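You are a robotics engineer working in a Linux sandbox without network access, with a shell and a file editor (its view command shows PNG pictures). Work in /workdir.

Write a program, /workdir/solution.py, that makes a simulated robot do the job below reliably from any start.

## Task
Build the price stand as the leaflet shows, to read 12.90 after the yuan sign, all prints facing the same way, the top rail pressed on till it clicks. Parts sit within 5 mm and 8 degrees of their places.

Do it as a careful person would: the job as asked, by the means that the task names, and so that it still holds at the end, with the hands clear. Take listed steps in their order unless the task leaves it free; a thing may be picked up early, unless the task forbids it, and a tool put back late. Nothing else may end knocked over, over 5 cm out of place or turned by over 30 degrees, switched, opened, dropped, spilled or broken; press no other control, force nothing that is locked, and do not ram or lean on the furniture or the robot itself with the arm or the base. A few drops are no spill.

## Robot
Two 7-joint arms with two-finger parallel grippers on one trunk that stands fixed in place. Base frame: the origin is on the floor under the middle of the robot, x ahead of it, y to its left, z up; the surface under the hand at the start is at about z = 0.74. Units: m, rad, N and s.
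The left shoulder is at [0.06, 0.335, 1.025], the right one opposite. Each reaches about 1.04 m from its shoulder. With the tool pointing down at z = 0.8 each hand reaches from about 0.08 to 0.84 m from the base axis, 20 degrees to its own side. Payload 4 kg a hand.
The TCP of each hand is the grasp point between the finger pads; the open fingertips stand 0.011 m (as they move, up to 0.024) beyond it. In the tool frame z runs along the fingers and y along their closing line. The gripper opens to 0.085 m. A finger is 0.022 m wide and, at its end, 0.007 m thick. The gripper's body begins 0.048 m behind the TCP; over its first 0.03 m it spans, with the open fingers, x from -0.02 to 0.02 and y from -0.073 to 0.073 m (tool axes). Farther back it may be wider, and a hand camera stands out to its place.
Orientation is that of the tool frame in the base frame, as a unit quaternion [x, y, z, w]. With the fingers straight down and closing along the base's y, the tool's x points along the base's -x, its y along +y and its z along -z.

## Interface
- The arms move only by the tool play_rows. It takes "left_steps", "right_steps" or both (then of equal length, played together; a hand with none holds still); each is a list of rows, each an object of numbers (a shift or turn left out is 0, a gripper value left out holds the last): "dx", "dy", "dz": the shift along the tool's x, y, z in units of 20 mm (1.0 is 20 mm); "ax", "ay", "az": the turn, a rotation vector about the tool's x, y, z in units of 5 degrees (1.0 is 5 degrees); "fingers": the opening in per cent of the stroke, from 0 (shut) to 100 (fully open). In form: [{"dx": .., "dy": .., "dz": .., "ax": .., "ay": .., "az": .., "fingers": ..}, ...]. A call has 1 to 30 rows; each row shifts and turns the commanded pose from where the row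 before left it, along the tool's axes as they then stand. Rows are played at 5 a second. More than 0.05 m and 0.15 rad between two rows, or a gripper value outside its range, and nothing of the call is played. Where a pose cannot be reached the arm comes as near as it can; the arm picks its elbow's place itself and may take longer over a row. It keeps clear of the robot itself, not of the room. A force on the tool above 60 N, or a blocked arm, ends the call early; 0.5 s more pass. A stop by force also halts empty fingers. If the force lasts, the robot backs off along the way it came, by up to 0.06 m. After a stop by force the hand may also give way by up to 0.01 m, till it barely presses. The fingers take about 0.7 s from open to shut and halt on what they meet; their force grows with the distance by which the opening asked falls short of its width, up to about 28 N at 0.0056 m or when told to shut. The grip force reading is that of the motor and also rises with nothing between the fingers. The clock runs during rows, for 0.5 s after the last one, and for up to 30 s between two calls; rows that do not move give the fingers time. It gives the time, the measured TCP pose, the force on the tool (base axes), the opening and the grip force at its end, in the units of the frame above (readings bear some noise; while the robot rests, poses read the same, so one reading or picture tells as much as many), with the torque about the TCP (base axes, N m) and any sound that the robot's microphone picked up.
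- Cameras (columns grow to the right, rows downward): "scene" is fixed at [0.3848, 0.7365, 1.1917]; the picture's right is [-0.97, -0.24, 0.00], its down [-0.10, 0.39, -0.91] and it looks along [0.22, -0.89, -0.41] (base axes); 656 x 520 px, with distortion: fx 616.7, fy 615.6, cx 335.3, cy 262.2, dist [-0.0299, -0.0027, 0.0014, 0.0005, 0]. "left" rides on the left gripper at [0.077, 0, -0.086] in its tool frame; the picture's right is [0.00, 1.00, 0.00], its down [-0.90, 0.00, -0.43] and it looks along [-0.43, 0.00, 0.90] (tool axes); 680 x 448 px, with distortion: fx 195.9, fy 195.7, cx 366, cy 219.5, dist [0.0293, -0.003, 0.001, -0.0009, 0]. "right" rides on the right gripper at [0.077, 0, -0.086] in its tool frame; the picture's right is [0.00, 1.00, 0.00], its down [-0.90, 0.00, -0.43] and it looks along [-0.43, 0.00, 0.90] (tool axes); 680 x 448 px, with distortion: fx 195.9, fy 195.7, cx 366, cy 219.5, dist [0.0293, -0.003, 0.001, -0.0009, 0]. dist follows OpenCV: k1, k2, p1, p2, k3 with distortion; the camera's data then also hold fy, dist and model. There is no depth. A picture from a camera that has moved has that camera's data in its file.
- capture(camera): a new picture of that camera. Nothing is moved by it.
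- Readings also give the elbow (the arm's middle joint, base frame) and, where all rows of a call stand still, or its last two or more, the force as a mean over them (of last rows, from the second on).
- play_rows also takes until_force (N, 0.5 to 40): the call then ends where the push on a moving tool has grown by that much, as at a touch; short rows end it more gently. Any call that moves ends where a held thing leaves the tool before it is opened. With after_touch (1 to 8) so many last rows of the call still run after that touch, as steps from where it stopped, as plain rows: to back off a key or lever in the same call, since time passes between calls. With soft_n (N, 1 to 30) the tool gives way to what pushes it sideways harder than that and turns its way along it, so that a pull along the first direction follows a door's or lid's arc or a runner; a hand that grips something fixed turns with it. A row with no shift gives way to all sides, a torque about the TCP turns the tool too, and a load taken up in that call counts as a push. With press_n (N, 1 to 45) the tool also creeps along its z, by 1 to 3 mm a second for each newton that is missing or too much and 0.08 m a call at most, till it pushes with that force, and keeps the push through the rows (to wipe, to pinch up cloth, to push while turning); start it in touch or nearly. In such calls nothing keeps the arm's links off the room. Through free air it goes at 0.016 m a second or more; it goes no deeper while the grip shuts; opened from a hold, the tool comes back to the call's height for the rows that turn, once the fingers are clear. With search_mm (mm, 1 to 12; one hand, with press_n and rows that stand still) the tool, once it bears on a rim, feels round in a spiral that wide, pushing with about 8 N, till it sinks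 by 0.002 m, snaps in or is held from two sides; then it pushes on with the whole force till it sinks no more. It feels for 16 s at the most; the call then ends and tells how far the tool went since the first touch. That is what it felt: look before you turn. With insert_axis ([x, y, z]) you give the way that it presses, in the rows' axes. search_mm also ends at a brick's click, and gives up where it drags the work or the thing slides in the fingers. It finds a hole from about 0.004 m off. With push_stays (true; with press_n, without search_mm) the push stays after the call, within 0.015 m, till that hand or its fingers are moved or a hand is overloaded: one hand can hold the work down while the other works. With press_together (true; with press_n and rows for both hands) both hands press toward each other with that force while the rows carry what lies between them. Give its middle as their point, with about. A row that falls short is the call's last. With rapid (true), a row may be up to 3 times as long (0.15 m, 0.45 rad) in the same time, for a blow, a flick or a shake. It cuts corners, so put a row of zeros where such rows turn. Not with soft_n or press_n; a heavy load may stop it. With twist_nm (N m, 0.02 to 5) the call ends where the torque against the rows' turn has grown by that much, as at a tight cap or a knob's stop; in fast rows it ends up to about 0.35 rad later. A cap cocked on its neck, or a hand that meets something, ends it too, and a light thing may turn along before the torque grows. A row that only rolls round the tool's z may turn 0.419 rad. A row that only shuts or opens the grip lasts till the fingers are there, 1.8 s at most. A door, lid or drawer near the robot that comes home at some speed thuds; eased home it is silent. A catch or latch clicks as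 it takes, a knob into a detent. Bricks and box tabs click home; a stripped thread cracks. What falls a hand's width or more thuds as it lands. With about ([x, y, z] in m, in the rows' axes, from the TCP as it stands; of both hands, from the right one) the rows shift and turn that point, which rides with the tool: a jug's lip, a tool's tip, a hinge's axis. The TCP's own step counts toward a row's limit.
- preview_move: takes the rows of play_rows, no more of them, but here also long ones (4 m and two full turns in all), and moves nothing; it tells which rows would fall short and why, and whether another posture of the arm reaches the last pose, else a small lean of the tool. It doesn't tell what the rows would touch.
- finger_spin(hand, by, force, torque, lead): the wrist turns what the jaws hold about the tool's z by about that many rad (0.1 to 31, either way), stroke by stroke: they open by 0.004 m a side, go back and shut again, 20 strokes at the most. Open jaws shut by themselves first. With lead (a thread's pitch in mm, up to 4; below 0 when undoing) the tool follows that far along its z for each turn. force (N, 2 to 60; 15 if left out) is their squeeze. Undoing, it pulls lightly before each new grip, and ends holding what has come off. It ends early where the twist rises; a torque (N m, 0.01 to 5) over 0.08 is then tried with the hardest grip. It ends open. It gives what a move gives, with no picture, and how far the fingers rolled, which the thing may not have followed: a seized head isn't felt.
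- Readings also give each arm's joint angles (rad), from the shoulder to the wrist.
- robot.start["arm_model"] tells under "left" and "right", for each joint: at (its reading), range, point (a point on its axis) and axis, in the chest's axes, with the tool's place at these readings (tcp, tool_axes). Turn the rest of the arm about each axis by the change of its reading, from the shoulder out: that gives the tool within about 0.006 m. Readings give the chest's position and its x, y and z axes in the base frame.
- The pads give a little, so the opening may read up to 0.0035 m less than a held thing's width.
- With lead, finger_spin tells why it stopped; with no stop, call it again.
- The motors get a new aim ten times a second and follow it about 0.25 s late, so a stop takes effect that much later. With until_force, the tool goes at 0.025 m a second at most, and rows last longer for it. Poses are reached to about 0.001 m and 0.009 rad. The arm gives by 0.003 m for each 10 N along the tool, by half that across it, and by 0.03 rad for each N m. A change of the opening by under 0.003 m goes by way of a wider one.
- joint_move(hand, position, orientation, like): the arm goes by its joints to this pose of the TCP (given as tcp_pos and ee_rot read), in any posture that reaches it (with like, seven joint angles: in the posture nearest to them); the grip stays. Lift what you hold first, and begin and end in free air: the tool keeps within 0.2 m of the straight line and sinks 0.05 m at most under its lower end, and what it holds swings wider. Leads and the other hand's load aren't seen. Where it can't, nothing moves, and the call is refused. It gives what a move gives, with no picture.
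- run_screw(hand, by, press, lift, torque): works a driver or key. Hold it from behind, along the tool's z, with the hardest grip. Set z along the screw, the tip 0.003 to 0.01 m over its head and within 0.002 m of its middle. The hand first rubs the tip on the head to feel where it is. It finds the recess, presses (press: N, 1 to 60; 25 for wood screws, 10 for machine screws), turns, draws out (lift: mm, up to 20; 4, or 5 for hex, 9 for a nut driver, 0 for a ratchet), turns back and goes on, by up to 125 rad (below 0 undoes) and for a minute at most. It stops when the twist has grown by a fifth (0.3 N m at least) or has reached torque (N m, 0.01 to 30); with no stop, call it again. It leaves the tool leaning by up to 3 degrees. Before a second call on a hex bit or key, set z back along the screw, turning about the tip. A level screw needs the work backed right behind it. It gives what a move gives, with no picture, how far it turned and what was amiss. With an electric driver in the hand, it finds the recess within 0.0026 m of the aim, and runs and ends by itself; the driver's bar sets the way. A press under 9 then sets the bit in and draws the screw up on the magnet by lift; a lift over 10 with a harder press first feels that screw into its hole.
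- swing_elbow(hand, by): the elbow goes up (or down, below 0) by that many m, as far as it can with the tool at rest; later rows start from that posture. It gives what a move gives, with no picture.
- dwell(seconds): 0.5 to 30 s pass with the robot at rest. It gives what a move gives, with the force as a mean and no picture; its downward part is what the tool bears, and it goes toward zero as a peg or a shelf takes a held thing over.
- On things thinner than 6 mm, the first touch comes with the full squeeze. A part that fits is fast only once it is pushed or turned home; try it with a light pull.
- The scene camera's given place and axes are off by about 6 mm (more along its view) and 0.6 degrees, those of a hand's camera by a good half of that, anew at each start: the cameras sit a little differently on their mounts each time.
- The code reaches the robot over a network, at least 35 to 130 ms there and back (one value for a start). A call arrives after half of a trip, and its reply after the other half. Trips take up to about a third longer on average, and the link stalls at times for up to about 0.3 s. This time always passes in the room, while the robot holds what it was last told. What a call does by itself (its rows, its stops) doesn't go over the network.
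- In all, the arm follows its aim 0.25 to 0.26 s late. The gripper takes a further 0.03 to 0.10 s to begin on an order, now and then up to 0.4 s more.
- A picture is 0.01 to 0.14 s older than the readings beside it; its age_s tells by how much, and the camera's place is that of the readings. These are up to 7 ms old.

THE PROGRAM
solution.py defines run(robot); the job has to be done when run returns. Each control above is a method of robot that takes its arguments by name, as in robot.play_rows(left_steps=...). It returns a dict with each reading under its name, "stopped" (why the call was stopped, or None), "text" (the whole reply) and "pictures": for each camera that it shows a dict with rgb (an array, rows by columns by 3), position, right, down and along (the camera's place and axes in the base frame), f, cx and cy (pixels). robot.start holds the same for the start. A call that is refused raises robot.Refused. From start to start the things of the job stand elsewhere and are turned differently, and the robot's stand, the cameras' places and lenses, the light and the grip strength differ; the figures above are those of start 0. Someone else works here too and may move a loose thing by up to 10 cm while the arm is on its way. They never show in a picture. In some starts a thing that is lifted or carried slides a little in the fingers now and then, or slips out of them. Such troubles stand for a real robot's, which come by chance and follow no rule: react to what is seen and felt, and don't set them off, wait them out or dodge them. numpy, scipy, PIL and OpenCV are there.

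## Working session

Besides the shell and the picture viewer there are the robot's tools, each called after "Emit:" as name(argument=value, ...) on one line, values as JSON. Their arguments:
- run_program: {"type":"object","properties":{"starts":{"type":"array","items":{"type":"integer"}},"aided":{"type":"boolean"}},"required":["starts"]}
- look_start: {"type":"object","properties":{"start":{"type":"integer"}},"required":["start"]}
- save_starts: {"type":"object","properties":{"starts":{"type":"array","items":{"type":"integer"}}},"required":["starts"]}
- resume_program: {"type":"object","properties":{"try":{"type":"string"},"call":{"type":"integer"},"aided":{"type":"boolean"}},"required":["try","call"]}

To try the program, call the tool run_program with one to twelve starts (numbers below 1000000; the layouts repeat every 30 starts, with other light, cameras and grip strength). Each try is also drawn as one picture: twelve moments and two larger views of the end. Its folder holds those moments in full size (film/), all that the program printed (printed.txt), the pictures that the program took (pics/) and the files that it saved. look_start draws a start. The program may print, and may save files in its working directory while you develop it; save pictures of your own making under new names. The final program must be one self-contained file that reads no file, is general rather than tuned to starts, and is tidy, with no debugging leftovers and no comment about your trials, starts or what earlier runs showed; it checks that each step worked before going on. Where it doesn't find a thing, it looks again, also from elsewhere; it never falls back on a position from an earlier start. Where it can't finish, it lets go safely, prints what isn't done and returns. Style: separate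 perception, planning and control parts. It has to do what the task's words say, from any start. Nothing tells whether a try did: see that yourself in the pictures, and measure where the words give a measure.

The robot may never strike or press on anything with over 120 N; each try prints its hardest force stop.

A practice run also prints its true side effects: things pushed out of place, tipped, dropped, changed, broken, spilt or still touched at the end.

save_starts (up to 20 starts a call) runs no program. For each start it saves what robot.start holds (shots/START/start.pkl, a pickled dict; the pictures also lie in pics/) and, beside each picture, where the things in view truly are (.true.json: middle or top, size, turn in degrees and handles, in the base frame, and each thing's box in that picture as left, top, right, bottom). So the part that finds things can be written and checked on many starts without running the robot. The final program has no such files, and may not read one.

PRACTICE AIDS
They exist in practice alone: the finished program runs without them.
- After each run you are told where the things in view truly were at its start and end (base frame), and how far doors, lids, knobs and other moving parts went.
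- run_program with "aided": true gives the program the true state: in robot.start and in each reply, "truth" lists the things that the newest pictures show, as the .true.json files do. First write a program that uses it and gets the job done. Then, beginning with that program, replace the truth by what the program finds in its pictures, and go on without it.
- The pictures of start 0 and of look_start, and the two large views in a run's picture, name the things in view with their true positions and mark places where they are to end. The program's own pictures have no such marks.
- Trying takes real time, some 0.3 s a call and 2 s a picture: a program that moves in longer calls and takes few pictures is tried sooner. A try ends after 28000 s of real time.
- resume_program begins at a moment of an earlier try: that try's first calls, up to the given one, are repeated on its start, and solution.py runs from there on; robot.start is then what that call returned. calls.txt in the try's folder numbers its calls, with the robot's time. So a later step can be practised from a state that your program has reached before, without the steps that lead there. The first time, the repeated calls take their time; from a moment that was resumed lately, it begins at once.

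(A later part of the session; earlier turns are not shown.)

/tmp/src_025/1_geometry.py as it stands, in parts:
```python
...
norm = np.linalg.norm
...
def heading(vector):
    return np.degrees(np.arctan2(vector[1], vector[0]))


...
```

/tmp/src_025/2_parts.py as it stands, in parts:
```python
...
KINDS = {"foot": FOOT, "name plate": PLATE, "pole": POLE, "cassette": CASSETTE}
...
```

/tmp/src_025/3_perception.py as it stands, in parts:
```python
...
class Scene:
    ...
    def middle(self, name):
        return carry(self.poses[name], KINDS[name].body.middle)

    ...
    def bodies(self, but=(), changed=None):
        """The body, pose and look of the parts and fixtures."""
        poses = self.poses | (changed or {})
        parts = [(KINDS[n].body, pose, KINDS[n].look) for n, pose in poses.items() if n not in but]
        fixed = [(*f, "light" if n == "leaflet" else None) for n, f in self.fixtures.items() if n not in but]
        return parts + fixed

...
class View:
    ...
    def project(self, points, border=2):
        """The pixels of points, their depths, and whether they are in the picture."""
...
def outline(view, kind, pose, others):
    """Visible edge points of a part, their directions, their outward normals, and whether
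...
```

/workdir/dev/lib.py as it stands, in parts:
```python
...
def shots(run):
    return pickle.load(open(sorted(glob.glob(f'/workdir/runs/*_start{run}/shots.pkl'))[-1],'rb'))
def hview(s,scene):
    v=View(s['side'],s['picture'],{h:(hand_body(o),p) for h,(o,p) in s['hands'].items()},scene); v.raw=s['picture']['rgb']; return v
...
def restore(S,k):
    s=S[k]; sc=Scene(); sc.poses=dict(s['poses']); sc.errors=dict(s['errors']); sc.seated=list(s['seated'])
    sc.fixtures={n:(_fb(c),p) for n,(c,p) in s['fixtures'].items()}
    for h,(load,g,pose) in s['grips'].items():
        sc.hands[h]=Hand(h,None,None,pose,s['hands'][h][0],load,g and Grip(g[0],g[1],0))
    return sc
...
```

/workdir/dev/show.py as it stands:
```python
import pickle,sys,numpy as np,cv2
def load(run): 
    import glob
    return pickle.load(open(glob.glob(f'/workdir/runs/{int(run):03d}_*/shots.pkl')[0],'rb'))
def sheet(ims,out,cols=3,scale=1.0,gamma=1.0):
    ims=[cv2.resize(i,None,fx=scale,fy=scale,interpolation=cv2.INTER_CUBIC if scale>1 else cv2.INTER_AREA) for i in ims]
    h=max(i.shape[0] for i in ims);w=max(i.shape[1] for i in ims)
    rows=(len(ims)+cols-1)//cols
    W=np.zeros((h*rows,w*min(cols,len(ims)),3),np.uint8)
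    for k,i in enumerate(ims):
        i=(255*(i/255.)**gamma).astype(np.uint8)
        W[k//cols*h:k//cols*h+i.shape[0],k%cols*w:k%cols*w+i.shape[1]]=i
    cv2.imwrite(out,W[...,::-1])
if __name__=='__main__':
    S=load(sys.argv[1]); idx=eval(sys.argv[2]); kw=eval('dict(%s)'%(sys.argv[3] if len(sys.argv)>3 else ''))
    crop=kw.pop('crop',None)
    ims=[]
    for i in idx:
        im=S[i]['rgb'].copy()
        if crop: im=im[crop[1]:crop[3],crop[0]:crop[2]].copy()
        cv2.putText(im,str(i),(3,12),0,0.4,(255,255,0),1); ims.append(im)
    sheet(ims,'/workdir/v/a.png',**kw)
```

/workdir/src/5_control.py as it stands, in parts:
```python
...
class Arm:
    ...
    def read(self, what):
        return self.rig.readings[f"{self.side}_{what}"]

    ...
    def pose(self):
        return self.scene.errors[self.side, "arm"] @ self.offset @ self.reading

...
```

```bash
cd /workdir && sed -n '155,232p;345,540p' src/3_perception.py
```

```text
class View:
    """One picture of a hand's camera, with the hands as they stood."""

    def __init__(self, side, picture, hands, scene):
        self.side, self.scene = side, scene
        self.readings = hands
        self.focal = float(picture["f"]), float(picture.get("fy", picture["f"]))
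        self.centre = float(picture["cx"]), float(picture["cy"])
        self.dist = [float(value) for value in picture.get("dist", np.zeros(5))]
        self.size = picture["rgb"].shape[1::-1]
        rgb = picture["rgb"].astype(np.float32)
        self.rgb = rgb / self._table_colour(rgb)
        self._evidence = {}

    @staticmethod
    def _table_colour(rgb):
        pixels = rgb[: len(rgb) // 2 : 3, ::3].reshape(-1, 3)
        pale = pixels[np.ptp(pixels, axis=1) < 0.3 * pixels.max(1)]
        return np.percentile(pale if len(pale) else pixels, 80, axis=0).astype(np.float32) + 1

    @property
    def hands(self):
        errors = self.scene.errors
        return [(body, errors[s, "arm"] @ pose, "dark") for s, (body, pose) in self.readings.items()]

    @property
    def pose(self):
        errors, tool = self.scene.errors, self.readings[self.side][1]
        return errors[self.side, "arm"] @ tool @ MOUNT @ errors[self.side, "camera"]

    def project(self, points, border=2):
        """The pixels of points, their depths, and whether they are in the picture."""
        pose = self.pose
        local = pose[:3, :3].T @ points.reshape(-1, 3).T - (pose[:3, 3] @ pose[:3, :3])[:, None]
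        x, y, depth = local.astype(np.float32).reshape(3, *points.shape[:-1])
        x, y = x / np.maximum(depth, MM), y / np.maximum(depth, MM)
        (k1, k2, p1, p2, _), (width, height) = self.dist, self.size
        r2 = np.minimum(x * x + y * y, 6)
        gain = 1 + r2 * (k1 + r2 * k2) + 2 * p1 * y + 2 * p2 * x
        u = (x * gain + p2 * r2) * self.focal[0] + self.centre[0]
        v = (y * gain + p1 * r2) * self.focal[1] + self.centre[1]
        inside = (u > border) & (v > border) & (u < width - border) & (v < height - border)
        return np.stack([u, v], -1), depth, inside & (depth > 0.01) & (r2 < 6)

    def evidence(self, look):
        """For each pixel, how surely (0 to 1) it has the look."""
        if look not in self._evidence:
            if look == "light":
                value = level(self.rgb, look)
                ground = cv2.morphologyEx(value, cv2.MORPH_OPEN, np.ones((61, 61), np.uint8))
                value = (value / np.maximum(ground, 0.95) - 1.05) / 0.15
            elif look == "dark":
                value = (0.62 - self.rgb.max(-1)) / 0.14
            else:
                value = (strength(self.rgb, look) - 0.35) / 0.4
            value = np.clip(value, 0, 1)
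            if look in ("yellow", "vivid"):
                value = cv2.morphologyEx(value, cv2.MORPH_CLOSE, np.ones((5, 5), np.uint8))
            self._evidence[look] = cv2.GaussianBlur(cv2.dilate(value, None), (0, 0), 1)
        return self._evidence[look]

    def screen(self, look, bodies):
        """For each pixel, the depth behind which known things hide or mimic the look."""
        limit = np.full(self.size[::-1], 9.0, np.float32)
        patches = []
        for body, pose, own_look in bodies + self.hands:
            lens_outside = (body.planes_at(pose) @ self.pose[:, 3] > 0).any(1)
            for lattice in carry(pose, body.lattices[lens_outside]) if own_look else ():
                pixels, depth, inside = self.project(lattice, border=-150)
                if inside.sum() > 2:
                    mimic = own_look in ALIKE.get(look, (look,))
                    patches.append((0.0 if mimic else float(depth[inside].max()), pixels[inside]))
        for depth, pixels in sorted(patches, key=lambda patch: -patch[0]):
            cv2.fillConvexPoly(limit, cv2.convexHull(pixels.round().astype(np.int32)), depth)
        return cv2.erode(limit, np.ones((5, 5), np.uint8))



def outline(view, kind, pose, others):
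    """Visible edge points of a part, their directions, their outward normals, and whether
    the part is sure to have more of its look there than what lies beside it."""
    body, eye, axes = kind.body, view.pose[:3, 3], pose[:3, :3].T
    points, along = carry(pose, body.points), body.along @ axes
    one, two = body.one @ axes, body.two @ axes
    shown = [dot(face, points - eye) < 0 for face in (one, two)]
    top = [seen & (face[:, 2] > 0.7) for seen, face in zip(shown, (one, two))]
    bright = (top[0] != top[1]) & (kind.look == "light")
    outward = np.where(np.where(bright, top[0], shown[0])[:, None], two, one)
    out = unit(np.cross(along, points - eye))
    out *= np.sign(dot(out, outward))[:, None]
    points = points + kind.bevel * (out - one - two) * (shown[0] != shown[1])[:, None]
    keep = np.flatnonzero(((shown[0] != shown[1]) | bright) & view.project(points)[2])
    if len(keep):
        sight = points[keep] - eye
        step = out[keep] * norm(sight, axis=1, keepdims=True) / view.focal[0]
        planes, beside = body.planes_at(pose), sight + kind.bevel * out[keep]
        hits = [first_hit(planes, eye, beside + k * step) for k in (0.5, 2.5)]
        clear = np.isinf(hits).all(0) | bright[keep]
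        for planes, look in in_the_way(others + view.hands, eye, sight):
            limit = np.inf if look in ALIKE.get(kind.look, (kind.look,)) else 1.0
            clear &= first_hit(planes, eye, sight - 1.5 * step) >= 1.0
            clear &= first_hit(planes, eye, sight + 2.5 * step) >= limit
        keep = keep[clear]
    return points[keep], along[keep], out[keep], bright[keep] | (kind.look != "light")


def in_the_way(bodies, eye, sight):
    """The planes and the look of those bodies near which some line of sight passes."""
    middles = np.array([pose[:3, :3] @ body.middle + pose[:3, 3] for body, pose, _ in bodies]) - eye
    misses = dot(middles, middles) - np.maximum(middles @ unit(sight).T, 0).max(1) ** 2
    near = [entry for entry, miss in zip(bodies, misses) if miss < (entry[0].radius + 5 * MM) ** 2]
    return [(body.planes_at(pose), look) for body, pose, look in near]


def match_edges(view, kind, pose, others, reach):
    """Looks for the outline's edges within reach pixels. Gives the points, their normals in
    pixels per metre, the offsets in pixels (nan where there is no edge) and their weights."""
    points, along, out, sure = outline(view, kind, pose, others)
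    pixels, _, inside = view.project(points, border=reach + 4)
    if not inside.any():
        return np.empty((0, 3)), np.empty((0, 3)), np.empty(0), np.empty(0)
    points, along, out, sure, pixels = (a[inside] for a in (points, along, out, sure, pixels))
    tangent, across = ((view.project(points + 3e-4 * a)[0] - pixels) / 3e-4 for a in (along, out))
    weights = np.minimum(norm(tangent, axis=1) * 2.5 * MM / 3, 1)
    tangent = unit(tangent)
    normal = tangent[:, ::-1] * [1, -1]
    normal *= np.sign(dot(normal, across))[:, None]
    steps = np.arange(-reach - 2.5, reach + 2.6, 0.5)
    line = pixels[:, None] + steps[:, None] * normal[:, None]
    rgb = sum(sample(view.rgb, line + k * tangent[:, None]) for k in (-0.7, 0, 0.7)) / 3
    values = strength(rgb, kind.look)
    drops, places = values[:, 3:-7] - values[:, 7:-3], steps[5:-5]
    rated = np.where(sure[:, None], drops, abs(drops)) * np.exp(-0.35 * (places / reach) ** 2)
    drop = drops[np.arange(len(drops)), rated.argmax(1)]
    peak = offsets = places[rated.argmax(1)]
    slopes = np.maximum(-np.diff(level(rgb, kind.look)) * np.sign(drop)[:, None], 0) + 1e-6
    for _ in range(3):
        window = slopes * np.exp(-0.5 * ((steps[1:] - 0.25 - offsets[:, None]) / 1.2) ** 2)
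        offsets = window @ (steps[1:] - 0.25) / window.sum(1)
    least = 0.2 if kind.look in HUES else 0.08
    good = (np.where(sure, drop, abs(drop)) > least) & (abs(offsets - peak) < 1.3)
    return points, out * dot(normal, across)[:, None], np.where(good, offsets, np.nan), weights


def leverage(pose, points, normals):
    """How the offsets change as a pose shifts and turns in its own axes."""
    local = normals @ pose[:3, :3]
    return np.c_[local, np.cross(carry(inv(pose), points), local)]


def fit(scene, views, guesses, reaches, calibrate=False):
    """Fits parts, given as name: (pose, slack), to the views; with calibrate, the cameras'
    mounts too. Gives the parts' poses."""
    unknown = dict(guesses)
    if calibrate:
        unknown |= {key: (EYE, ERROR_SLACK[key[1]]) for key in scene.errors}
    now = {name: scene.errors.get(name, pose) for name, (pose, _) in unknown.items()}
    block = {name: slice(6 * k, 6 * k + 6) for k, name in enumerate(unknown)}
    prior = np.concatenate([loose for _, loose in unknown.values()]) ** -2
    for reach in reaches:
        poses, rows = {name: now[name] for name in guesses}, []
        for name, view in itertools.product(guesses, views):
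            others = scene.bodies(but=[name], changed=poses)
            points, normals, offsets, weights = match_edges(view, KINDS[name], now[name], others, reach)
            slope = np.zeros((len(points), len(prior)))
            slope[:, block[name]] = leverage(now[name], points, normals)
            if calibrate:
                slope[:, block[view.side, "arm"]] = -leverage(EYE, points, normals)
                slope[:, block[view.side, "camera"]] = -leverage(view.pose, points, normals)
            rows.append(np.c_[slope, offsets, weights][np.isfinite(offsets)])
        rows = np.concatenate(rows)
        slope, offsets, weights = rows[:, :-2], rows[:, -2], rows[:, -1]
        drift = np.concatenate([untwist(inv(unknown[name][0]) @ now[name]) for name in unknown])
        step = np.zeros(len(prior))
        for scale in (0.6, 0.3, 0.2, 0.2):
            trust = slope.T * weights / (1 + ((offsets - slope @ step) / (scale * reach)) ** 2)
            step = np.linalg.solve(trust @ slope + np.diag(prior), trust @ offsets - prior * drift)
        now = {name: now[name] @ twist(step[block[name]]) for name in unknown}
        scene.errors |= {key: now[key] for key in scene.errors if calibrate}
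    return {name: now[name] for name in guesses}


def tally(scene, views, name, pose, coarse=1):
    """How much of a part's outline lies on edges in the views, and how much is in sight."""
    hit, total, others = 0.0, 0.0, scene.bodies(but=[name])
    for view in views:
        _, normals, offsets, weights = match_edges(view, KINDS[name], pose, others, 2 * coarse)
        blur = coarse * np.hypot(0.55, 0.6 * MM * norm(normals, axis=1))
        hit += weights @ np.exp(-0.5 * np.nan_to_num(offsets / blur, nan=9) ** 2)
        total += weights.sum()
    return hit, total


def support(scene, views, name, pose, coarse=1):
    """The share of a part's outline that lies on edges; low if little of it is in sight."""
    hit, total = tally(scene, views, name, pose, coarse)
    return hit / (total + 8)


def surplus(scene, views, name, pose, coarse=1):
    """By how much the outline that lies on edges outweighs that which doesn't."""
    hit, total = tally(scene, views, name, pose, coarse)
    return hit - total / 2


def slid(scene, views, name, pose):
    """A loose part's pose, shifted along one of its sides if its ends then fit clearly better."""
    if name not in LOOSE_PARTS:
        return pose
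    steps = itertools.product(LOOSE_PARTS[name], np.arange(-0.11, 0.11, 0.005))
    poses = [pose @ shift(*axis * step) for axis, step in steps if abs(step) > 6 * MM]
    rated = [surplus(scene, views, name, other, 2) for other in poses]
    better = max(rated) > max(surplus(scene, views, name, pose, 2), 0) + 3
    return poses[np.argmax(rated)] if better else pose


def is_gone(scene, views, name, pose):
    """Whether too little of the outline that should be in sight is seen."""
    hit, total = tally(scene, views, name, pose)
    return hit < (0.15 if KINDS[name].look == "light" else SURE) * total - 3


def is_there(scene, views, name, pose):
    """Whether enough of a part's outline is seen; the sides of light parts show faintly."""
    return support(scene, views, name, pose) > (0.44 if KINDS[name].look == "light" else 0.55)


def is_one_sided(scene, views, name, pose):
    """Whether the edges found for a part nearly all face one way, as a thing's rim would."""
    pull, total, others = 0.0, 0.0, scene.bodies(but=[name])
    for view in views:
        _, normals, offsets, weights = match_edges(view, KINDS[name], pose, others, 2)
        hits = weights * (abs(offsets) < 1)
        pull, total = pull + norm(hits @ unit(normals)), total + hits.sum()
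    return pull > 0.85 * total


def print_match(scene, views, kind, pose, but):
    """How much better a part's prints explain the views than blank faces would; each
    well-seen view adds about 1 if they are there and about -1 if not."""
    total = 0.0
    for view, mark in itertools.product(views, kind.prints):
        points, eye = carry(pose, mark.points), view.pose[:3, 3]
        facing = -dot(unit(points.mean(0) - eye), pose[:3, :3] @ mark.normal)
        pixels, _, seen = view.project(points)
        if facing < 0.2 or not seen.any():
            continue
        for planes, _ in in_the_way(scene.bodies(but=[but]) + view.hands, eye, points - eye):
            seen &= first_hit(planes, eye, points - eye) > 1
        if seen.mean() > 0.4:
            values = strength(sample(view.rgb, pixels[None, seen])[0], mark.look)
            ink = mark.ink[seen] - mark.ink[seen].mean()
            if ink.std() > 0.3 * mark.ink.std() and ink @ values > 0:
                likeness = np.corrcoef(ink, values)[0, 1]
                depth = min(ink @ values / (ink @ ink), 1)
                total += 3 * facing * seen.mean() * likeness**2 * depth
            total -= 0.4 * facing * seen.mean()
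    return total


def ranked_fits(scene, views, name, guesses, loose, coarse=1):
    """The poses to which some guesses lead, each with its support, the best first."""
    reaches = coarse * np.array([6, 4, 2.5, 2])
    poses = [fit(scene, views, {name: (guess, loose)}, reaches)[name] for guess in guesses]
    rated = [(pose, support(scene, views, name, pose, coarse)) for pose in poses]
    return sorted(rated, key=lambda pair: -pair[1])


def best_fit(scene, views, name, guesses, loose):
    return next(iter(ranked_fits(scene, views, name, guesses, loose)), (None, 0.0))
```

```bash
cd /workdir && sed -n '/^def viewpoints/,/^def grasps/p' src/4_planning.py && cat src/5_control.py && cat dev/t48.py
```

```text
def viewpoints(scene, hand, target, distance, merit, but=(), zones=()):
    """Poses outside some zones from which a hand's camera sees a point, the best first.
    merit rates them by the directions from the point to the camera."""
    turns = attitudes((0, 15, 30, 42))
    sights = unit(np.array([[0, -0.25, 1], [0.65, -0.25, 1], [-0.65, -0.25, 1]]))
    spots = [carry(MOUNT, distance * share * sight) for sight in sights for share in (1, 1.2, 1.4)]
    poses = shift(*target) @ np.concatenate([turns @ shift(*-spot) for spot in spots])
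    poses = poses[np.isfinite(strain(hand.side, poses))]
    eyes = (poses @ MOUNT)[:, :3, 3] - target
    ways = unit(eyes)
    roll = posture(hand.side, poses)[2] - posture(hand.side, hand.pose)[2]
    effort = abs(roll) / 200 + 2 * norm(poses[:, :3, 3] - hand.pose[:3, 3], axis=1)
    costs = strain(hand.side, poses) + effort + lean_of(poses) / 60 - merit(ways)
    costs += 4 * norm(eyes, axis=1) / distance
    relief = Relief(scene.bodies() + [*zones, other_hand_at_rest(scene, hand)], scene.floor)
    costs[~flies_clear(relief, replace(hand, opening=0), poses)] = np.inf
    for body, pose, _ in scene.bodies(but=but):
        costs += 1.5 * (first_hit(body.planes_at(pose), target, ways) < distance)
    order = np.argsort(costs)[: np.isfinite(costs).sum()]
    return poses[order[apart(poses[order, :3, 3], 0.04, 8)]]


def fresh_angle(views, target):
    """A merit for viewpoints: about half-way up, and across the views that there are."""
    taken = [unit(view.pose[:3, 3] - target) for view in views]

    def merit(ways):
        nearest = np.max([ways @ way for way in taken], axis=0, initial=0.5) if taken else 0
        return -6 * nearest - 12 * (ways[:, 2] - 0.75) ** 2

    return merit


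def watch_posts(scene, hand):
    """Poses on its own side from which a hand sees the stand while the other works on it."""
    foot = scene.poses["foot"]

    def merit(ways):
        facing = abs(ways @ foot[:3, 1])
        return 4 * ways[:, 1] * SIDE[hand.side] + 3 * facing - 12 * (ways[:, 2] - 0.5) ** 2

    return viewpoints(scene, hand, carry(foot, 0.11 * Z), 0.26, merit, KINDS, [(WORK_ROOM, foot)])


def is_in_turn(scene, name):
    """Whether a part's seat is ready for it."""
    return name in SEATS and SEATS[name][0] in scene.seated


def can_stand(scene, name):
    """Whether a part, turned as it is, would stand on the table with its top up."""
    return name in ("cassette", "top rail") and is_upright(scene.poses[name])


def seat_options(scene, side, name, grip):
    """The cost and the part's turn for each way to seat it with a grip, the best first."""
    kind, options = KINDS[name], []
    for twin in kind.twins if grip.seats else ():
        tool = scene.seat(name) @ twin @ grip.pose
        cost = strain(side, [tool, shift(z=kind.depth + HOVER) @ tool]).max()
        if lean_of(tool) < 50 and np.isfinite(cost):
            options.append((cost, twin))
    return sorted(options, key=lambda option: option[0])


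def over_seat(scene, hand, twin, height):
    """The pose at which a hand holds its load at a height over the mouth of its seat."""
    return scene.seat(hand.load) @ shift(z=KINDS[hand.load].depth + height) @ twin @ hand.grip.pose


def tamping_pose(scene, name):
    """The hand, and its pose, whose shut fingertips best touch a part's top."""
    top = scene.middle(name) + Z * ((KINDS[name].body.high[2] / 2) + finger_reach(0))
    yaw = heading(scene.seat(name)[:3, 0])
    tools = [(side, pointing_down(top, yaw + angle)) for side in SIDE for angle in (0, 180)]
    return min(tools, key=lambda pair: strain(*pair))


@lru_cache(None)
def takeovers(name, grip):
    """The grips in which the other hand can take over a part held in this one and seat it, each
    with the turn of the part to which it refers."""
    kind, giver, found = KINDS[name], (hand_body(grip.width + 8 * MM), grip.pose), []
    for twin, other in itertools.product(kind.twins, [g for g in kind.grips if g.seats]):
        taker = hand_body(other.width + 16 * MM), twin @ other.pose
        if -0.6 < taker[1][:3, 2] @ grip.pose[:3, 2] < 0.5 and are_apart([giver], [taker], 2 * MM):
            found.append((twin, other))
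    return found


@dataclass
class Grasp:
    side: str
    twin: np.ndarray
    grip: Grip
    opening: float
    approach: float = APPROACH

    def tool(self, part):
        return part @ self.twin @ self.grip.pose


def free_approach(body, tool, others):
    """From how far back a hand that comes down from above can go in to a pose; None if it
    can't get there."""
    if carry(tool, body.corners)[..., 2].min() < TABLE - 1.5 * MM:
        return None
    for back in np.arange(1.5, 130, 13) * MM:
        pose = tool @ shift(z=-back)
        if not are_apart([(body, pose)], others, 0 if back < APPROACH else 2 * MM):
            return None
        above = ((body, shift(z=height) @ pose) for height in np.arange(0.015, 0.2, 0.015))
        if back > APPROACH and are_apart(above, others, 3 * MM):
            return back
    return None


def grasp_cost(scene, side, name, grip, tool):
    """What speaks against a grip: the arm's strain, its reach across, and the way on."""
    cost = strain(side, [tool, shift(z=APPROACH) @ tool]).max() + grip.cost + lean_of(tool) / 60
    cost -= 4 * SIDE[side] * (tool[1, 3] - scene.poses["foot"][1, 3])
    if not is_in_turn(scene, name) or np.isinf(cost):
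        return cost
    seats = seat_options(scene, side, name, grip)
    ends = [scene.seat(name) @ twin @ grip.pose for _, twin in seats]
    rolls = [abs(posture(side, end)[2] - posture(side, tool)[2]) for end in ends]
    detour = 4.0 if seats or can_stand(scene, name) or takeovers(name, grip) else 10.0
    return cost + min((c + roll / 200 for (c, _), roll in zip(seats, rolls)), default=detour)


def grasps(scene, name, extra=lambda tool: 0.0):
# ======================================================================================
# Control
# ======================================================================================

ELBOW_UP = [0.0, 0.5, -0.3, 1.5, 0.15, 1.15, 1.5]
ROW_KEYS = ("dx", "dy", "dz", "ax", "ay", "az")
ROW_UNITS = np.repeat([0.02, np.radians(5)], 3)


class Setback(Exception):
    """A step didn't go as planned; the scene says how things stand now."""

    def __init__(self, reason, stuck=None):
        super().__init__(reason)
        self.stuck = stuck  # the arm that needs a fresh posture


class Rig:
    """The link to the robot, and both arms."""

    def __init__(self, robot, scene):
        self.robot, self.scene, self.readings = robot, scene, robot.start
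        self.heard_click = False
        self.arms = {side: Arm(self, side) for side in SIDE}

    def call(self, control, **arguments):
        try:
            self.readings = getattr(self.robot, control)(**arguments)
        except self.robot.Refused as refusal:
            raise Setback(f"{control} was refused: {refusal}") from refusal
        heard = [line for line in self.readings["text"].splitlines() if line.startswith("heard")]
        self.heard_click |= any("snap" in line or "click" in line for line in heard)
        for arm in self.arms.values():
            arm.update()
        for arm in self.arms.values():
            arm.check_load()
        return self.readings["stopped"]

    def look(self, *arms):
        """A new view from each of these arms' cameras."""
        views = []
        for arm in arms:
            picture = self.robot.capture(camera=arm.side)["pictures"][arm.side]
            axes = [picture[axis] for axis in ("right", "down", "along")]
            tool = frame(nearest_rotation(axes), picture["position"]) @ inv(MOUNT)
            arm.offsets.append(tool[:3, 3] - arm.reading[:3, 3])
            arm.update()
            tools = {arm.side: tool, arm.other.side: arm.other.offset @ arm.other.reading}
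            hands = {s: (hand_body(self.scene.hands[s].opening), tools[s]) for s in SIDE}
            views.append(View(arm.side, picture, hands, self.scene))
        return views


class Arm:
    """Moves one hand, and keeps the scene's record of it up to date."""

    def __init__(self, rig, side):
        self.rig, self.scene, self.side = rig, rig.scene, side
        self.offsets = []  # of the camera's given place from the pose that is read
        start = rig.robot.start
        chest = frame(nearest_rotation(start["chest axes"]), start["chest position"])
        self.hand = self.scene.hands[side] = Hand(side, Chain(start["arm_model"][side], chest))
        self.update()

    def read(self, what):
        return self.rig.readings[f"{self.side}_{what}"]

    @property
    def other(self):
        return self.rig.arms[other_side(self.side)]

    @property
    def reading(self):
        return frame(Rotation.from_quat(self.read("ee_rot")).as_matrix(), self.read("tcp_pos"))

    @property
    def offset(self):
        return shift(*np.median(self.offsets, axis=0)) if self.offsets else EYE

    @property
    def pose(self):
        return self.scene.errors[self.side, "arm"] @ self.offset @ self.reading

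    def update(self):
        hand = self.hand
        hand.pose, hand.opening = self.pose, self.read("gripper_width")
        hand.angles = np.array(self.read("joint angles"))
        if hand.load:
            self.scene.poses[hand.load] = hand.pose @ inv(hand.grip.pose)

    def check_load(self):
        name = self.hand.load
        if name and self.hand.opening < max(1.5 * MM, self.hand.grip.width - 7 * MM):
            self.hand.load = None
            self.scene.forget(name)
            raise Setback(f"the {name} left the fingers")

    # ---- Short moves ----

    def play(self, rows, **options):
        """Plays rows. Says whether they were stopped, which only a guard may do."""
        stopped = self.rig.call("play_rows", **{f"{self.side}_steps": rows}, **options)
        if stopped and not options:
            raise Setback(f"the {self.side} arm was stopped: {stopped}", self)
        return bool(stopped)

    def follow(self, poses, step=0.04, opening=None, **options):
        """Goes through poses in straight lines. Says whether a guard stopped it."""
        aims = [self.pose]
        for goal in poses:
            start, whole = aims[-1], untwist(inv(aims[-1]) @ goal)
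            count = int(max(norm(whole[:3]) / step, norm(whole[3:]) / 0.145)) + 1
            aims += [start @ twist(whole * (k + 1) / count) for k in range(count)]
        steps = [untwist(inv(a) @ b) / ROW_UNITS for a, b in zip(aims, aims[1:])]
        rows = [dict(zip(ROW_KEYS, values.tolist())) for values in steps]
        if opening is not None:
            rows[0]["fingers"] = min(100.0, 100 * opening / STROKE)
        size = 30 if options else 14
        for first in range(0, len(rows), size):
            if self.play(rows[first : first + size], **options):
                return True
            distance, angle = gap(self.pose, aims[min(first + size, len(rows))])
            if not options and (distance > 0.016 or angle > 6):
                raise Setback(f"the {self.side} arm fell short", self)
        return False

    def settle(self, goal):
        """Goes to a pose nearby as exactly as the arm can."""
        self.follow([goal], step=0.01)
        for _ in range(4):
            error = self.pose[:3, 3] - goal[:3, 3]
            if norm(error[:2]) < 0.6 * MM and abs(error[2]) < MM and gap(self.pose, goal)[1] < 0.4:
                break
            self.follow([shift(z=2 * MM) @ goal, goal])

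    def lift(self, height, step=0.008):
        self.follow([shift(z=height) @ self.pose], step)

    def back_off(self, distance, step=0.015):
        self.follow([self.pose @ shift(z=-distance)], step)

    def pushing_down(self, force):
        return {"press_n": force, "insert_axis": (-self.pose[2, :3]).tolist()}

    def press(self, force, rows, **options):
        """Pushes straight down for the time of some rows."""
        self.play([{}] * rows, **self.pushing_down(force), **options)

    def ease_off(self):
        """Takes away most of the push that is left after pressing."""
        self.press(2, 6)

    def wipe(self, force, way):
        """Shifts the hand while it pushes straight down."""
        self.press(force, 4)
        self.follow([shift(*way) @ self.pose], step=0.004, **self.pushing_down(force))

    # ---- Long moves ----

    def go(self, goal, opening=None):
        """Goes to a pose over whatever is in the way. Says whether there was a way."""
        widest = max(self.hand.opening, opening or 0)
        poses = route(self.scene, replace(self.hand, opening=widest), goal)
        if poses is None:
            return False
        if poses[0, 2, 3] > self.pose[2, 3] + 3 * MM:
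            self.follow(poses[:1], step=0.025)
        self.follow([*poses[2:-1:2], poses[-1]], opening=opening)
        sag = SHOULDER[2] + elbow_and_wrist(self.side, self.pose)[0][2] - self.read("elbow")[2]
        if sag > 0.02:
            self.rig.call("swing_elbow", hand=self.side, by=sag - 5 * MM)
        if poses[-1, 2, 3] > goal[2, 3] + MM:
            self.follow([goal], step=0.025)
        return True

    def go_past(self, goal, opening=None):
        """As go, but if need be after the other hand has made room."""
        if self.go(goal, opening):
            return True
        for make_room in () if self.other.hand.load else (self.other.park, self.other.raise_up):
            if make_room() and self.go(goal, opening):
                return True
        return False

    def go_first(self, choices, goal_of=lambda choice: choice, opening=None):
        """Goes to the first of some choices to which there is a way. Gives that choice."""
        for choice in itertools.islice(choices, 8):
            if self.go_past(goal_of(choice), opening):
                return choice
        raise Setback(f"the {self.side} hand finds no way", self)

    def is_at(self, pose):
        return gap(self.pose, pose)[0] < 0.02

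    def park(self):
        """Takes the hand out of the way. Says whether that changed anything."""
        away = self.is_at(park_pose(self.side)) or self.is_at(raised_pose(self.side))
        return not away and self.go(park_pose(self.side))

    def raise_up(self):
        return not self.is_at(raised_pose(self.side)) and self.go(raised_pose(self.side))

    def home(self):
        """Goes by the joints from high up to the park pose, with the elbow up."""
        goal = park_pose(self.side)
        pose = {
            "position": goal[:3, 3].tolist(),
            "orientation": Rotation.from_matrix(goal[:3, :3]).as_quat().tolist(),
        }
        self.rig.call("joint_move", hand=self.side, like=ELBOW_UP, **pose)

    def free_itself(self):
        """Gets out of a posture from which the arm can't go on."""
        with suppress(Setback):
            self.park()
        if not self.is_at(park_pose(self.side)):
            inward = shift(min(0, 0.55 - self.pose[0, 3]) / 2, 0, 1.12 - self.pose[2, 3])
            with suppress(Setback):
                self.follow([shift(z=0.06) @ self.pose, inward @ self.pose], step=0.02)
        self.home()

    # ---- The fingers ----

    def set_fingers(self, opening):
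        self.play([{"fingers": min(100.0, 100 * opening / STROKE)}])

    def close_on(self, name, grasp):
        """Comes in to a grasp from just behind it, shuts the fingers and checks the width."""
        grip, tool = grasp.grip, grasp.tool(self.scene.poses[name])
        self.settle(tool @ shift(z=-30 * MM))
        if grip.shallow:
            touched = self.follow([tool @ shift(z=-3 * MM)], until_force=4)
            touched = touched or self.follow([tool @ shift(z=4 * MM)], step=MM, until_force=2.5)
        else:
            touched = self.follow([tool], step=0.005, until_force=5)
        if carry(inv(tool), self.pose[:3, 3])[2] < -4 * MM:
            self.back_off(30 * MM)
            raise Setback(f"the fingers met something on the way to the {name}")
        if touched:
            self.back_off(finger_reach(grip.width) - finger_reach(grasp.opening) + 0.5 * MM)
        self.set_fingers(0)
        if not max(1.5 * MM, grip.width - 3.5 * MM) < self.hand.opening < grip.width + 2.5 * MM:
            self.set_fingers(grasp.opening)
            self.back_off(30 * MM)
            raise Setback(f"the fingers didn't close on the {name} as they should")
        slide = carry(inv(tool), self.pose[:3, 3]) * [1, 0, 1]
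        self.hand.load, self.scene.rests[name] = name, self.scene.poses[name]
        self.hand.grip, self.hand.setbacks = replace(grip, pose=grip.pose @ shift(*slide)), 0
        self.update()

    def let_go(self, spare=12 * MM):
        """Opens the fingers a little and draws them back."""
        self.hand.load = None
        self.set_fingers(self.hand.grip.width + spare)
        self.back_off(APPROACH)


exec(open('/workdir/dev/lib.py').read())
S=shots(436); ims=[]
old={}; t=open('/tmp/src_024/3_perception.py').read(); exec(t[t.index('def measure_load'):],globals(),old); old=old['measure_load']
for k in (40,42,48,50):
    sc=restore(S,k); V=[hview(S[j],sc) for j in (k,k+1)]; h=sc.hands['right']; p0=sc.poses['tile 0']
    nominal=h.pose@inv(S[40]['grips']['right'][1][0])
    for f in (old,measure_load):
        s2=restore(S,k); V2=[hview(S[j],s2) for j in (k,k+1)]; s=f(s2,V2,s2.hands['right']); p=s2.poses['tile 0']
        print(k,'%.2f'%s,show6(inv(nominal)@p),'surplus %.1f'%surplus(s2,V2,'tile 0',p),[np.round(tally(s2,[v],'tile 0',p)) for v in V2])
    q,s=best_fit(sc,V,'tile 0',[nominal],slack(2,.3,3,.5,1.5,.7)); print('   nominal %.2f'%s,show6(inv(nominal)@q),'surplus %.1f'%surplus(sc,V,'tile 0',q),[np.round(tally(sc,[v],'tile 0',q)) for v in V])
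    if k in(40,48):
        for v in V:
            for pp in (q,p): ims.append(crop(v,{'tile 0':pp},carry(nominal,TILE.body.middle),65,3))
sheet(ims,'/workdir/v/a.png',4,1)
```

```bash
cd /workdir && cat dev/vw.py dev/lib.py | head -120; cat > dev/t49.py <<'EOF'
exec(open('/workdir/dev/lib.py').read())
S=shots(436)
for k in (40,41,42,43,48,49):
    sc=restore(S,k); v=hview(S[k],sc)
    foot=sc.poses['foot']
    t=sc.middle('tile 0')
    print(k,v.side,np.round(v.pose[:3,3],3),'tile',np.round(t,3),'dist',np.round(norm(t-v.pose[:3,3]),3),v.project(t[None])[0], 'foot',np.round(foot[:3,3],3),heading(foot[:3,0]))
ims=[S[k]['picture']['rgb'] if 'picture' in S[k] else None for k in (40,41)]
print(S[40].keys())
EOF
python3 dev/t49.py
```

```text
# usage: vw.py start:name:k,k,k ...   (k = shot index; pose from the next shot that has it)
exec(open('/workdir/dev/lib.py').read())
ims=[]
for a in sys.argv[1:]:
    st,n,ks=a.split(':'); n=n.replace('_',' '); S=shots(st); ks=[int(k) for k in ks.split(',')]
    kp=[k for k in range(max(ks)+1,len(S)) if n in S[k]['poses']]; kp=kp[0] if kp else max(ks)
    for k in ks:
        sc=restore(S,k); p=S[k]['poses'].get(n) if S[k]['grips'][S[k]['side']][0]==n or any(g[0]==n for g in S[k]['grips'].values()) else S[kp]['poses'].get(n)
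        v=hview(S[k],sc); m=carry(p,KINDS[n].body.middle); d=norm(v.pose[:3,3]-m); half=int(min(150,max(45,1.3*196*KINDS[n].body.radius/d)))
        im=cv2.resize(crop(v,{n:p},m,half,3),(330,330),interpolation=cv2.INTER_AREA); cv2.putText(im,'%s %d'%(st,k),(3,14),0,.5,(0,0,255)); ims.append(im)
sheet(ims,'/workdir/v/a.png',5,1)
import glob,sys,pickle,time
sys.path.insert(0,'/workdir/dev')
for _f in sorted(glob.glob('/workdir/src/[1-9]_*.py')): exec(compile(open(_f).read(),_f,'exec'))
from show import sheet
np.set_printoptions(suppress=True,linewidth=200,precision=4)
TRUE={'price stand foot':'foot','square pole':'pole','figure cassette':'cassette','yuan sign tile':'tile yuan','figure one tile':'tile 1','figure two tile':'tile 2','figure nine tile':'tile 9','figure nought tile':'tile 0','sale star':'star','name plate':'name plate','top rail':'top rail','figure five tile':'tile 5','figure seven tile':'tile 7'}
def tpose(t): return shift(t['centre'][0],t['centre'][1],t['foot_top_z'][0])@turn('z',t['yaw'])
def camT(s):
    U,_,V=np.linalg.svd(np.c_[s['right'],s['down'],s['along']]); return frame(U@V,s['position'])
def mkview(s,scene,given=False):
    r=s['read']; hands={h:(hand_body(r[h+'_gripper_width']),frame(Rotation.from_quat(r[h+'_ee_rot']).as_matrix(),r[h+'_tcp_pos'])) for h in SIDE}
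    if given: hands[s['cam']]=(hands[s['cam']][0],camT(s)@inv(MOUNT))
    v=View(s['cam'],s,hands,scene); v.raw=s['rgb']; return v
def draw(v,poses,sc=2,edges=True,rows=448):
    im=cv2.resize(v.raw[:rows],None,fx=sc,fy=sc,interpolation=cv2.INTER_CUBIC)
    for n,p in poses.items():
        n=n.split('#')[0]
        P,N,o,w=match_edges(v,KINDS[n],p,v.scene.bodies(but=[n]),2)
        for q,e in zip(((v.project(P)[0]+.5)*sc-.5).round().astype(int),o): cv2.circle(im,tuple(map(int,q)),0 if sc<2 else 1,(0,255,0) if abs(e)<.8 else (255,0,255),-1)
    return im
def show6(p): return np.r_[p[:3,3]*1000,Rotation.from_matrix(p[:3,:3]).as_euler('xyz',degrees=True)].round(1)
def calibrated(run):
    import os
    S=pickle.load(open(f'/workdir/runs/015_start{run}/shots.pkl','rb'))
    T={TRUE[t['name']]:tpose(t) for s in S[:14] for t in s['truth'] if t['name'] in TRUE}
    scene=Scene(); V=[mkview(s,scene,True) for s in S if s['cam']!='scene']; scene.poses=dict(T); scene.fixtures=[(b,T[n],'grey') for n,b in HOLDERS.items()]
    f=f'/workdir/dev/cal{run}.pkl'
    if not os.path.exists(f):
        scene.poses|=fit(scene,V[:7 if run=='120' else 14],{n:(p,STANDING*(.02 if n not in ('foot','top rail') else 1)) for n,p in T.items() if n not in('pole','name plate','star')},(10,8,6,4,3,2,2),True)
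        pickle.dump((scene.errors,scene.poses),open(f,'wb'))
    scene.errors,scene.poses=pickle.load(open(f,'rb'))
    return S,scene,V
def ortho(v,M,plane,lim,res=.2,off=0.,bodies=()):
    a=np.arange(lim[0],lim[1],res);b=np.arange(lim[3],lim[2],-res);A,B=np.meshgrid(a,b);O=A*0+off
    P=np.stack({'xy':(A,B,O),'xz':(A,O,B),'yz':(O,A,B)}[plane],-1)/1000
    im=cv2.remap(v.raw,v.project(carry(M,P))[0].astype(np.float32),None,cv2.INTER_CUBIC)
    k={'xy':2,'xz':1,'yz':0}[plane]; e=carry(inv(M),v.pose[:3,3])*1000
    for body in bodies:
        q=body.points*1000; q=e+(q-e)*((off-e[k])/(q[:,k]-e[k]))[:,None]; q=np.delete(q,k,1)
        for x,y in q: cv2.circle(im,(int((x-lim[0])/res),int((lim[3]-y)/res)),1,(0,255,255),-1)
    return im
def shots(run):
    return pickle.load(open(sorted(glob.glob(f'/workdir/runs/*_start{run}/shots.pkl'))[-1],'rb'))
def hview(s,scene):
    v=View(s['side'],s['picture'],{h:(hand_body(o),p) for h,(o,p) in s['hands'].items()},scene); v.raw=s['picture']['rgb']; return v
def truths(S): return {n:tpose(t) for s in S for n,t in s['truth'].items() if n}
SURVEYS=[210,223,222,219,220,224,212,232,213,217,237,239]
def restore(S,k):
    s=S[k]; sc=Scene(); sc.poses=dict(s['poses']); sc.errors=dict(s['errors']); sc.seated=list(s['seated'])
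    sc.fixtures={n:(_fb(c),p) for n,(c,p) in s['fixtures'].items()}
    for h,(load,g,pose) in s['grips'].items():
        sc.hands[h]=Hand(h,None,None,pose,s['hands'][h][0],load,g and Grip(g[0],g[1],0))
    return sc
_FB={}
def _fb(c):
    if c.tobytes() not in _FB: _FB[c.tobytes()]=Body(c,.03)
    return _FB[c.tobytes()]
def crop(v,poses,point,half=60,sc=3):
    im=draw(v,poses,sc); u,w=((v.project(np.array(point)[None])[0][0]+.5)*sc).astype(int); h=half*sc
    u=min(u,im.shape[1]); w=min(w,im.shape[0])
    return cv2.copyMakeBorder(im,h,h,h,h,0)[max(w,0):max(w,0)+2*h,max(u,0):max(u,0)+2*h].copy()
40 right [0.614 0.008 1.074] tile [0.535 0.013 0.95 ] dist 0.147 [[363.3452 242.3342]] foot [0.452 0.008 0.743] -4.185886867240589
41 left [0.461 0.225 0.977] tile [0.535 0.013 0.95 ] dist 0.226 [[831.3945 156.2939]] foot [0.452 0.008 0.743] -4.185886867240589
42 right [0.596 0.014 1.062] tile [0.532 0.017 0.951] dist 0.128 [[362.8662 236.0049]] foot [0.452 0.008 0.743] -4.142915767920665
43 left [0.461 0.226 0.977] tile [0.532 0.017 0.951] dist 0.222 [[823.0875 159.9369]] foot [0.452 0.008 0.743] -4.142915767920665
48 right [0.61  0.007 1.025] tile [0.542 0.011 0.923] dist 0.123 [[363.6895 239.3866]] foot [0.452 0.007 0.743] -4.105648796947946
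49 left [0.46  0.226 0.977] tile [0.542 0.011 0.923] dist 0.236 [[768.1116 117.0904]] foot [0.452 0.007 0.743] -4.105648796947946
dict_keys(['side', 'picture', 'hands', 'truth', 'poses', 'errors', 'seated', 'clock', 'fixtures', 'grips'])
```

```bash
cd /workdir && cat > dev/t49.py <<'EOF'
exec(open('/workdir/dev/lib.py').read())
S=shots(436)
sheet([S[k]['picture']['rgb'] for k in (40,41)],'/workdir/v/a.png',2,1)
# how often is a held part out of the watcher's picture?
import os
for d in sorted(glob.glob('/workdir/runs/025_*')+glob.glob('/workdir/runs/024_*')):
    S=pickle.load(open(d+'/shots.pkl','rb')); out=[]
    for k,s in enumerate(S):
        for h,(load,g,pose) in s['grips'].items():
            if load and h!=s['side']:
                sc=restore(S,k); v=hview(s,sc); px,dep,ins=v.project(sc.middle(load)[None])
                seen=len(outline(v,KINDS[load],sc.poses[load],sc.bodies(but=[load]))[0])
                out.append((load,int(px[0,0]),int(px[0,1]),seen))
    best={}
    for l,u,w,n in out: best.setdefault(l,(u,w,n))
    print(d[-3:],best)
EOF
python3 dev/t49.py
```

```text
420 {'name plate': (239, 186, 131), 'pole': (232, 161, 34), 'cassette': (153, 120, 189), 'tile yuan': (8, 146, 43), 'tile 1': (81, 208, 53), 'tile 2': (120, 240, 65), 'tile 9': (145, 266, 65), 'tile 0': (163, 283, 65), 'top rail': (75, 84, 122), 'star': (21, 302, 82)}
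421 {'name plate': (292, 179, 118), 'pole': (219, 173, 56)}
422 {'name plate': (283, 168, 92), 'pole': (217, 170, 51), 'cassette': (147, 140, 194), 'tile yuan': (365, 204, 58), 'tile 1': (639, 139, 55), 'tile 2': (633, 156, 52), 'tile 9': (638, 174, 55), 'tile 0': (366, 207, 34), 'top rail': (87, 119, 197), 'star': (742, 138, 26)}
423 {'name plate': (514, 134, 126), 'pole': (492, 181, 43), 'cassette': (531, 230, 231), 'tile yuan': (142, 249, 66), 'tile 1': (133, 221, 66), 'tile 2': (124, 199, 65), 'tile 9': (116, 179, 65), 'tile 0': (107, 162, 65), 'top rail': (119, 198, 172), 'star': (42, 211, 96)}
424 {'name plate': (240, 187, 131), 'pole': (232, 165, 26), 'cassette': (161, 125, 207), 'tile yuan': (-12, 135, 39), 'tile 1': (64, 200, 51), 'tile 2': (112, 239, 65), 'tile 9': (139, 263, 65), 'tile 0': (160, 281, 65), 'top rail': (108, 238, 142), 'star': (4, 299, 77)}
425 {'name plate': (224, 151, 110), 'pole': (250, 173, 52), 'cassette': (234, 212, 218), 'tile yuan': (660, 138, 50), 'tile 1': (635, 169, 59), 'tile 2': (609, 199, 64), 'tile 9': (587, 230, 64), 'tile 0': (561, 264, 69), 'top rail': (113, 163, 184), 'star': (733, 146, 28)}
426 {'name plate': (280, 145, 115), 'pole': (233, 175, 62), 'cassette': (176, 187, 210), 'tile yuan': (516, 265, 62), 'tile 1': (533, 250, 61), 'tile 2': (550, 232, 60), 'tile 9': (579, 209, 49), 'tile 0': (625, 174, 50), 'top rail': (131, 196, 185), 'star': (605, 278, 99)}
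427 {'name plate': (247, 155, 134), 'pole': (517, 172, 88), 'cassette': (179, 205, 252), 'tile yuan': (697, 13, 33), 'tile 1': (694, 82, 38), 'tile 2': (689, 145, 37), 'tile 9': (683, 202, 41), 'tile 0': (677, 259, 43), 'top rail': (136, 235, 166), 'star': (-14, 286, 71)}
428 {'name plate': (281, 178, 86), 'pole': (217, 163, 53), 'cassette': (162, 187, 151), 'tile yuan': (-35, 110, 35), 'tile 1': (61, 188, 53), 'tile 2': (115, 234, 65), 'tile 9': (150, 265, 65), 'tile 0': (175, 287, 65), 'top rail': (116, 205, 167), 'star': (5, 294, 78)}
429 {'name plate': (359, 187, 121), 'pole': (502, 167, 36), 'cassette': (588, 179, 209), 'tile yuan': (245, 277, 58), 'tile 1': (207, 265, 72), 'tile 2': (163, 251, 73), 'tile 9': (96, 231, 74), 'tile 0': (231, 173, 75), 'top rail': (66, 207, 146), 'star': (116, 304, 118)}
430 {'name plate': (240, 156, 140), 'pole': (230, 167, 18), 'cassette': (184, 214, 158), 'tile yuan': (727, 193, 22), 'tile 1': (635, 226, 56), 'tile 2': (571, 249, 74), 'tile 9': (523, 266, 72), 'tile 0': (487, 280, 55), 'top rail': (142, 247, 110), 'star': (111, 307, 112)}
431 {'name plate': (276, 142, 112), 'pole': (228, 175, 63), 'cassette': (165, 187, 212), 'tile yuan': (516, 264, 62), 'tile 1': (530, 252, 59), 'tile 2': (548, 234, 58), 'tile 9': (576, 212, 54), 'tile 0': (619, 178, 52), 'top rail': (117, 192, 185), 'star': (598, 281, 113)}
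432 {'name plate': (234, 171, 161), 'pole': (236, 180, 44), 'cassette': (172, 215, 203), 'tile yuan': (652, 168, 55), 'tile 1': (617, 193, 63), 'tile 2': (582, 219, 64), 'tile 9': (551, 244, 64), 'tile 0': (518, 265, 69), 'top rail': (119, 244, 162), 'star': (715, 142, 50)}
433 {'name plate': (497, 136, 120), 'pole': (494, 176, 39), 'cassette': (564, 210, 200), 'tile yuan': (110, 225, 66), 'tile 1': (107, 188, 65), 'tile 2': (100, 156, 65), 'tile 9': (98, 129, 64), 'tile 0': (92, 103, 66), 'top rail': (615, 206, 161), 'star': (684, 236, 64)}
434 {'name plate': (491, 151, 142), 'pole': (490, 179, 30), 'cassette': (529, 228, 213), 'tile yuan': (746, 101, 19), 'tile 1': (662, 174, 47), 'tile 2': (618, 217, 54), 'tile 9': (584, 248, 64), 'tile 0': (559, 273, 65), 'top rail': (50, 130, 161), 'star': (708, 263, 62)}
435 {'name plate': (287, 155, 127), 'pole': (214, 175, 61), 'cassette': (140, 203, 195), 'tile yuan': (-39, 95, 33), 'tile 1': (56, 168, 54), 'tile 2': (118, 219, 73), 'tile 9': (162, 260, 70), 'tile 0': (196, 291, 65), 'top rail': (89, 226, 140), 'star': (836, 215, 6)}
436 {'name plate': (295, 170, 128), 'pole': (219, 170, 61), 'cassette': (140, 178, 231), 'tile yuan': (487, 297, 54), 'tile 1': (535, 278, 74), 'tile 2': (597, 252, 64), 'tile 9': (682, 221, 41), 'tile 0': (819, 169, 1), 'top rail': (165, 257, 147), 'star': (680, 312, 64)}
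437 {'name plate': (283, 165, 116), 'pole': (217, 167, 52), 'cassette': (162, 188, 173), 'tile yuan': (-30, 117, 36), 'tile 1': (59, 195, 55), 'tile 2': (114, 238, 66), 'tile 9': (147, 270, 66), 'tile 0': (177, 290, 65), 'top rail': (105, 225, 150), 'star': (616, 314, 87)}
438 {'name plate': (248, 158, 126), 'pole': (237, 172, 22), 'cassette': (174, 203, 205), 'tile yuan': (184, 294, 65), 'tile 1': (147, 268, 72), 'tile 2': (108, 234, 73), 'tile 9': (40, 188, 52), 'tile 0': (-58, 118, 27), 'top rail': (116, 232, 144), 'star': (-2, 290, 75)}
439 {'name plate': (252, 168, 140), 'pole': (228, 167, 24), 'cassette': (160, 197, 193), 'tile yuan': (97, 240, 71), 'tile 1': (99, 197, 66), 'tile 2': (92, 159, 65), 'tile 9': (91, 125, 66), 'tile 0': (85, 92, 65), 'top rail': (84, 221, 111), 'star': (684, 237, 69)}
```

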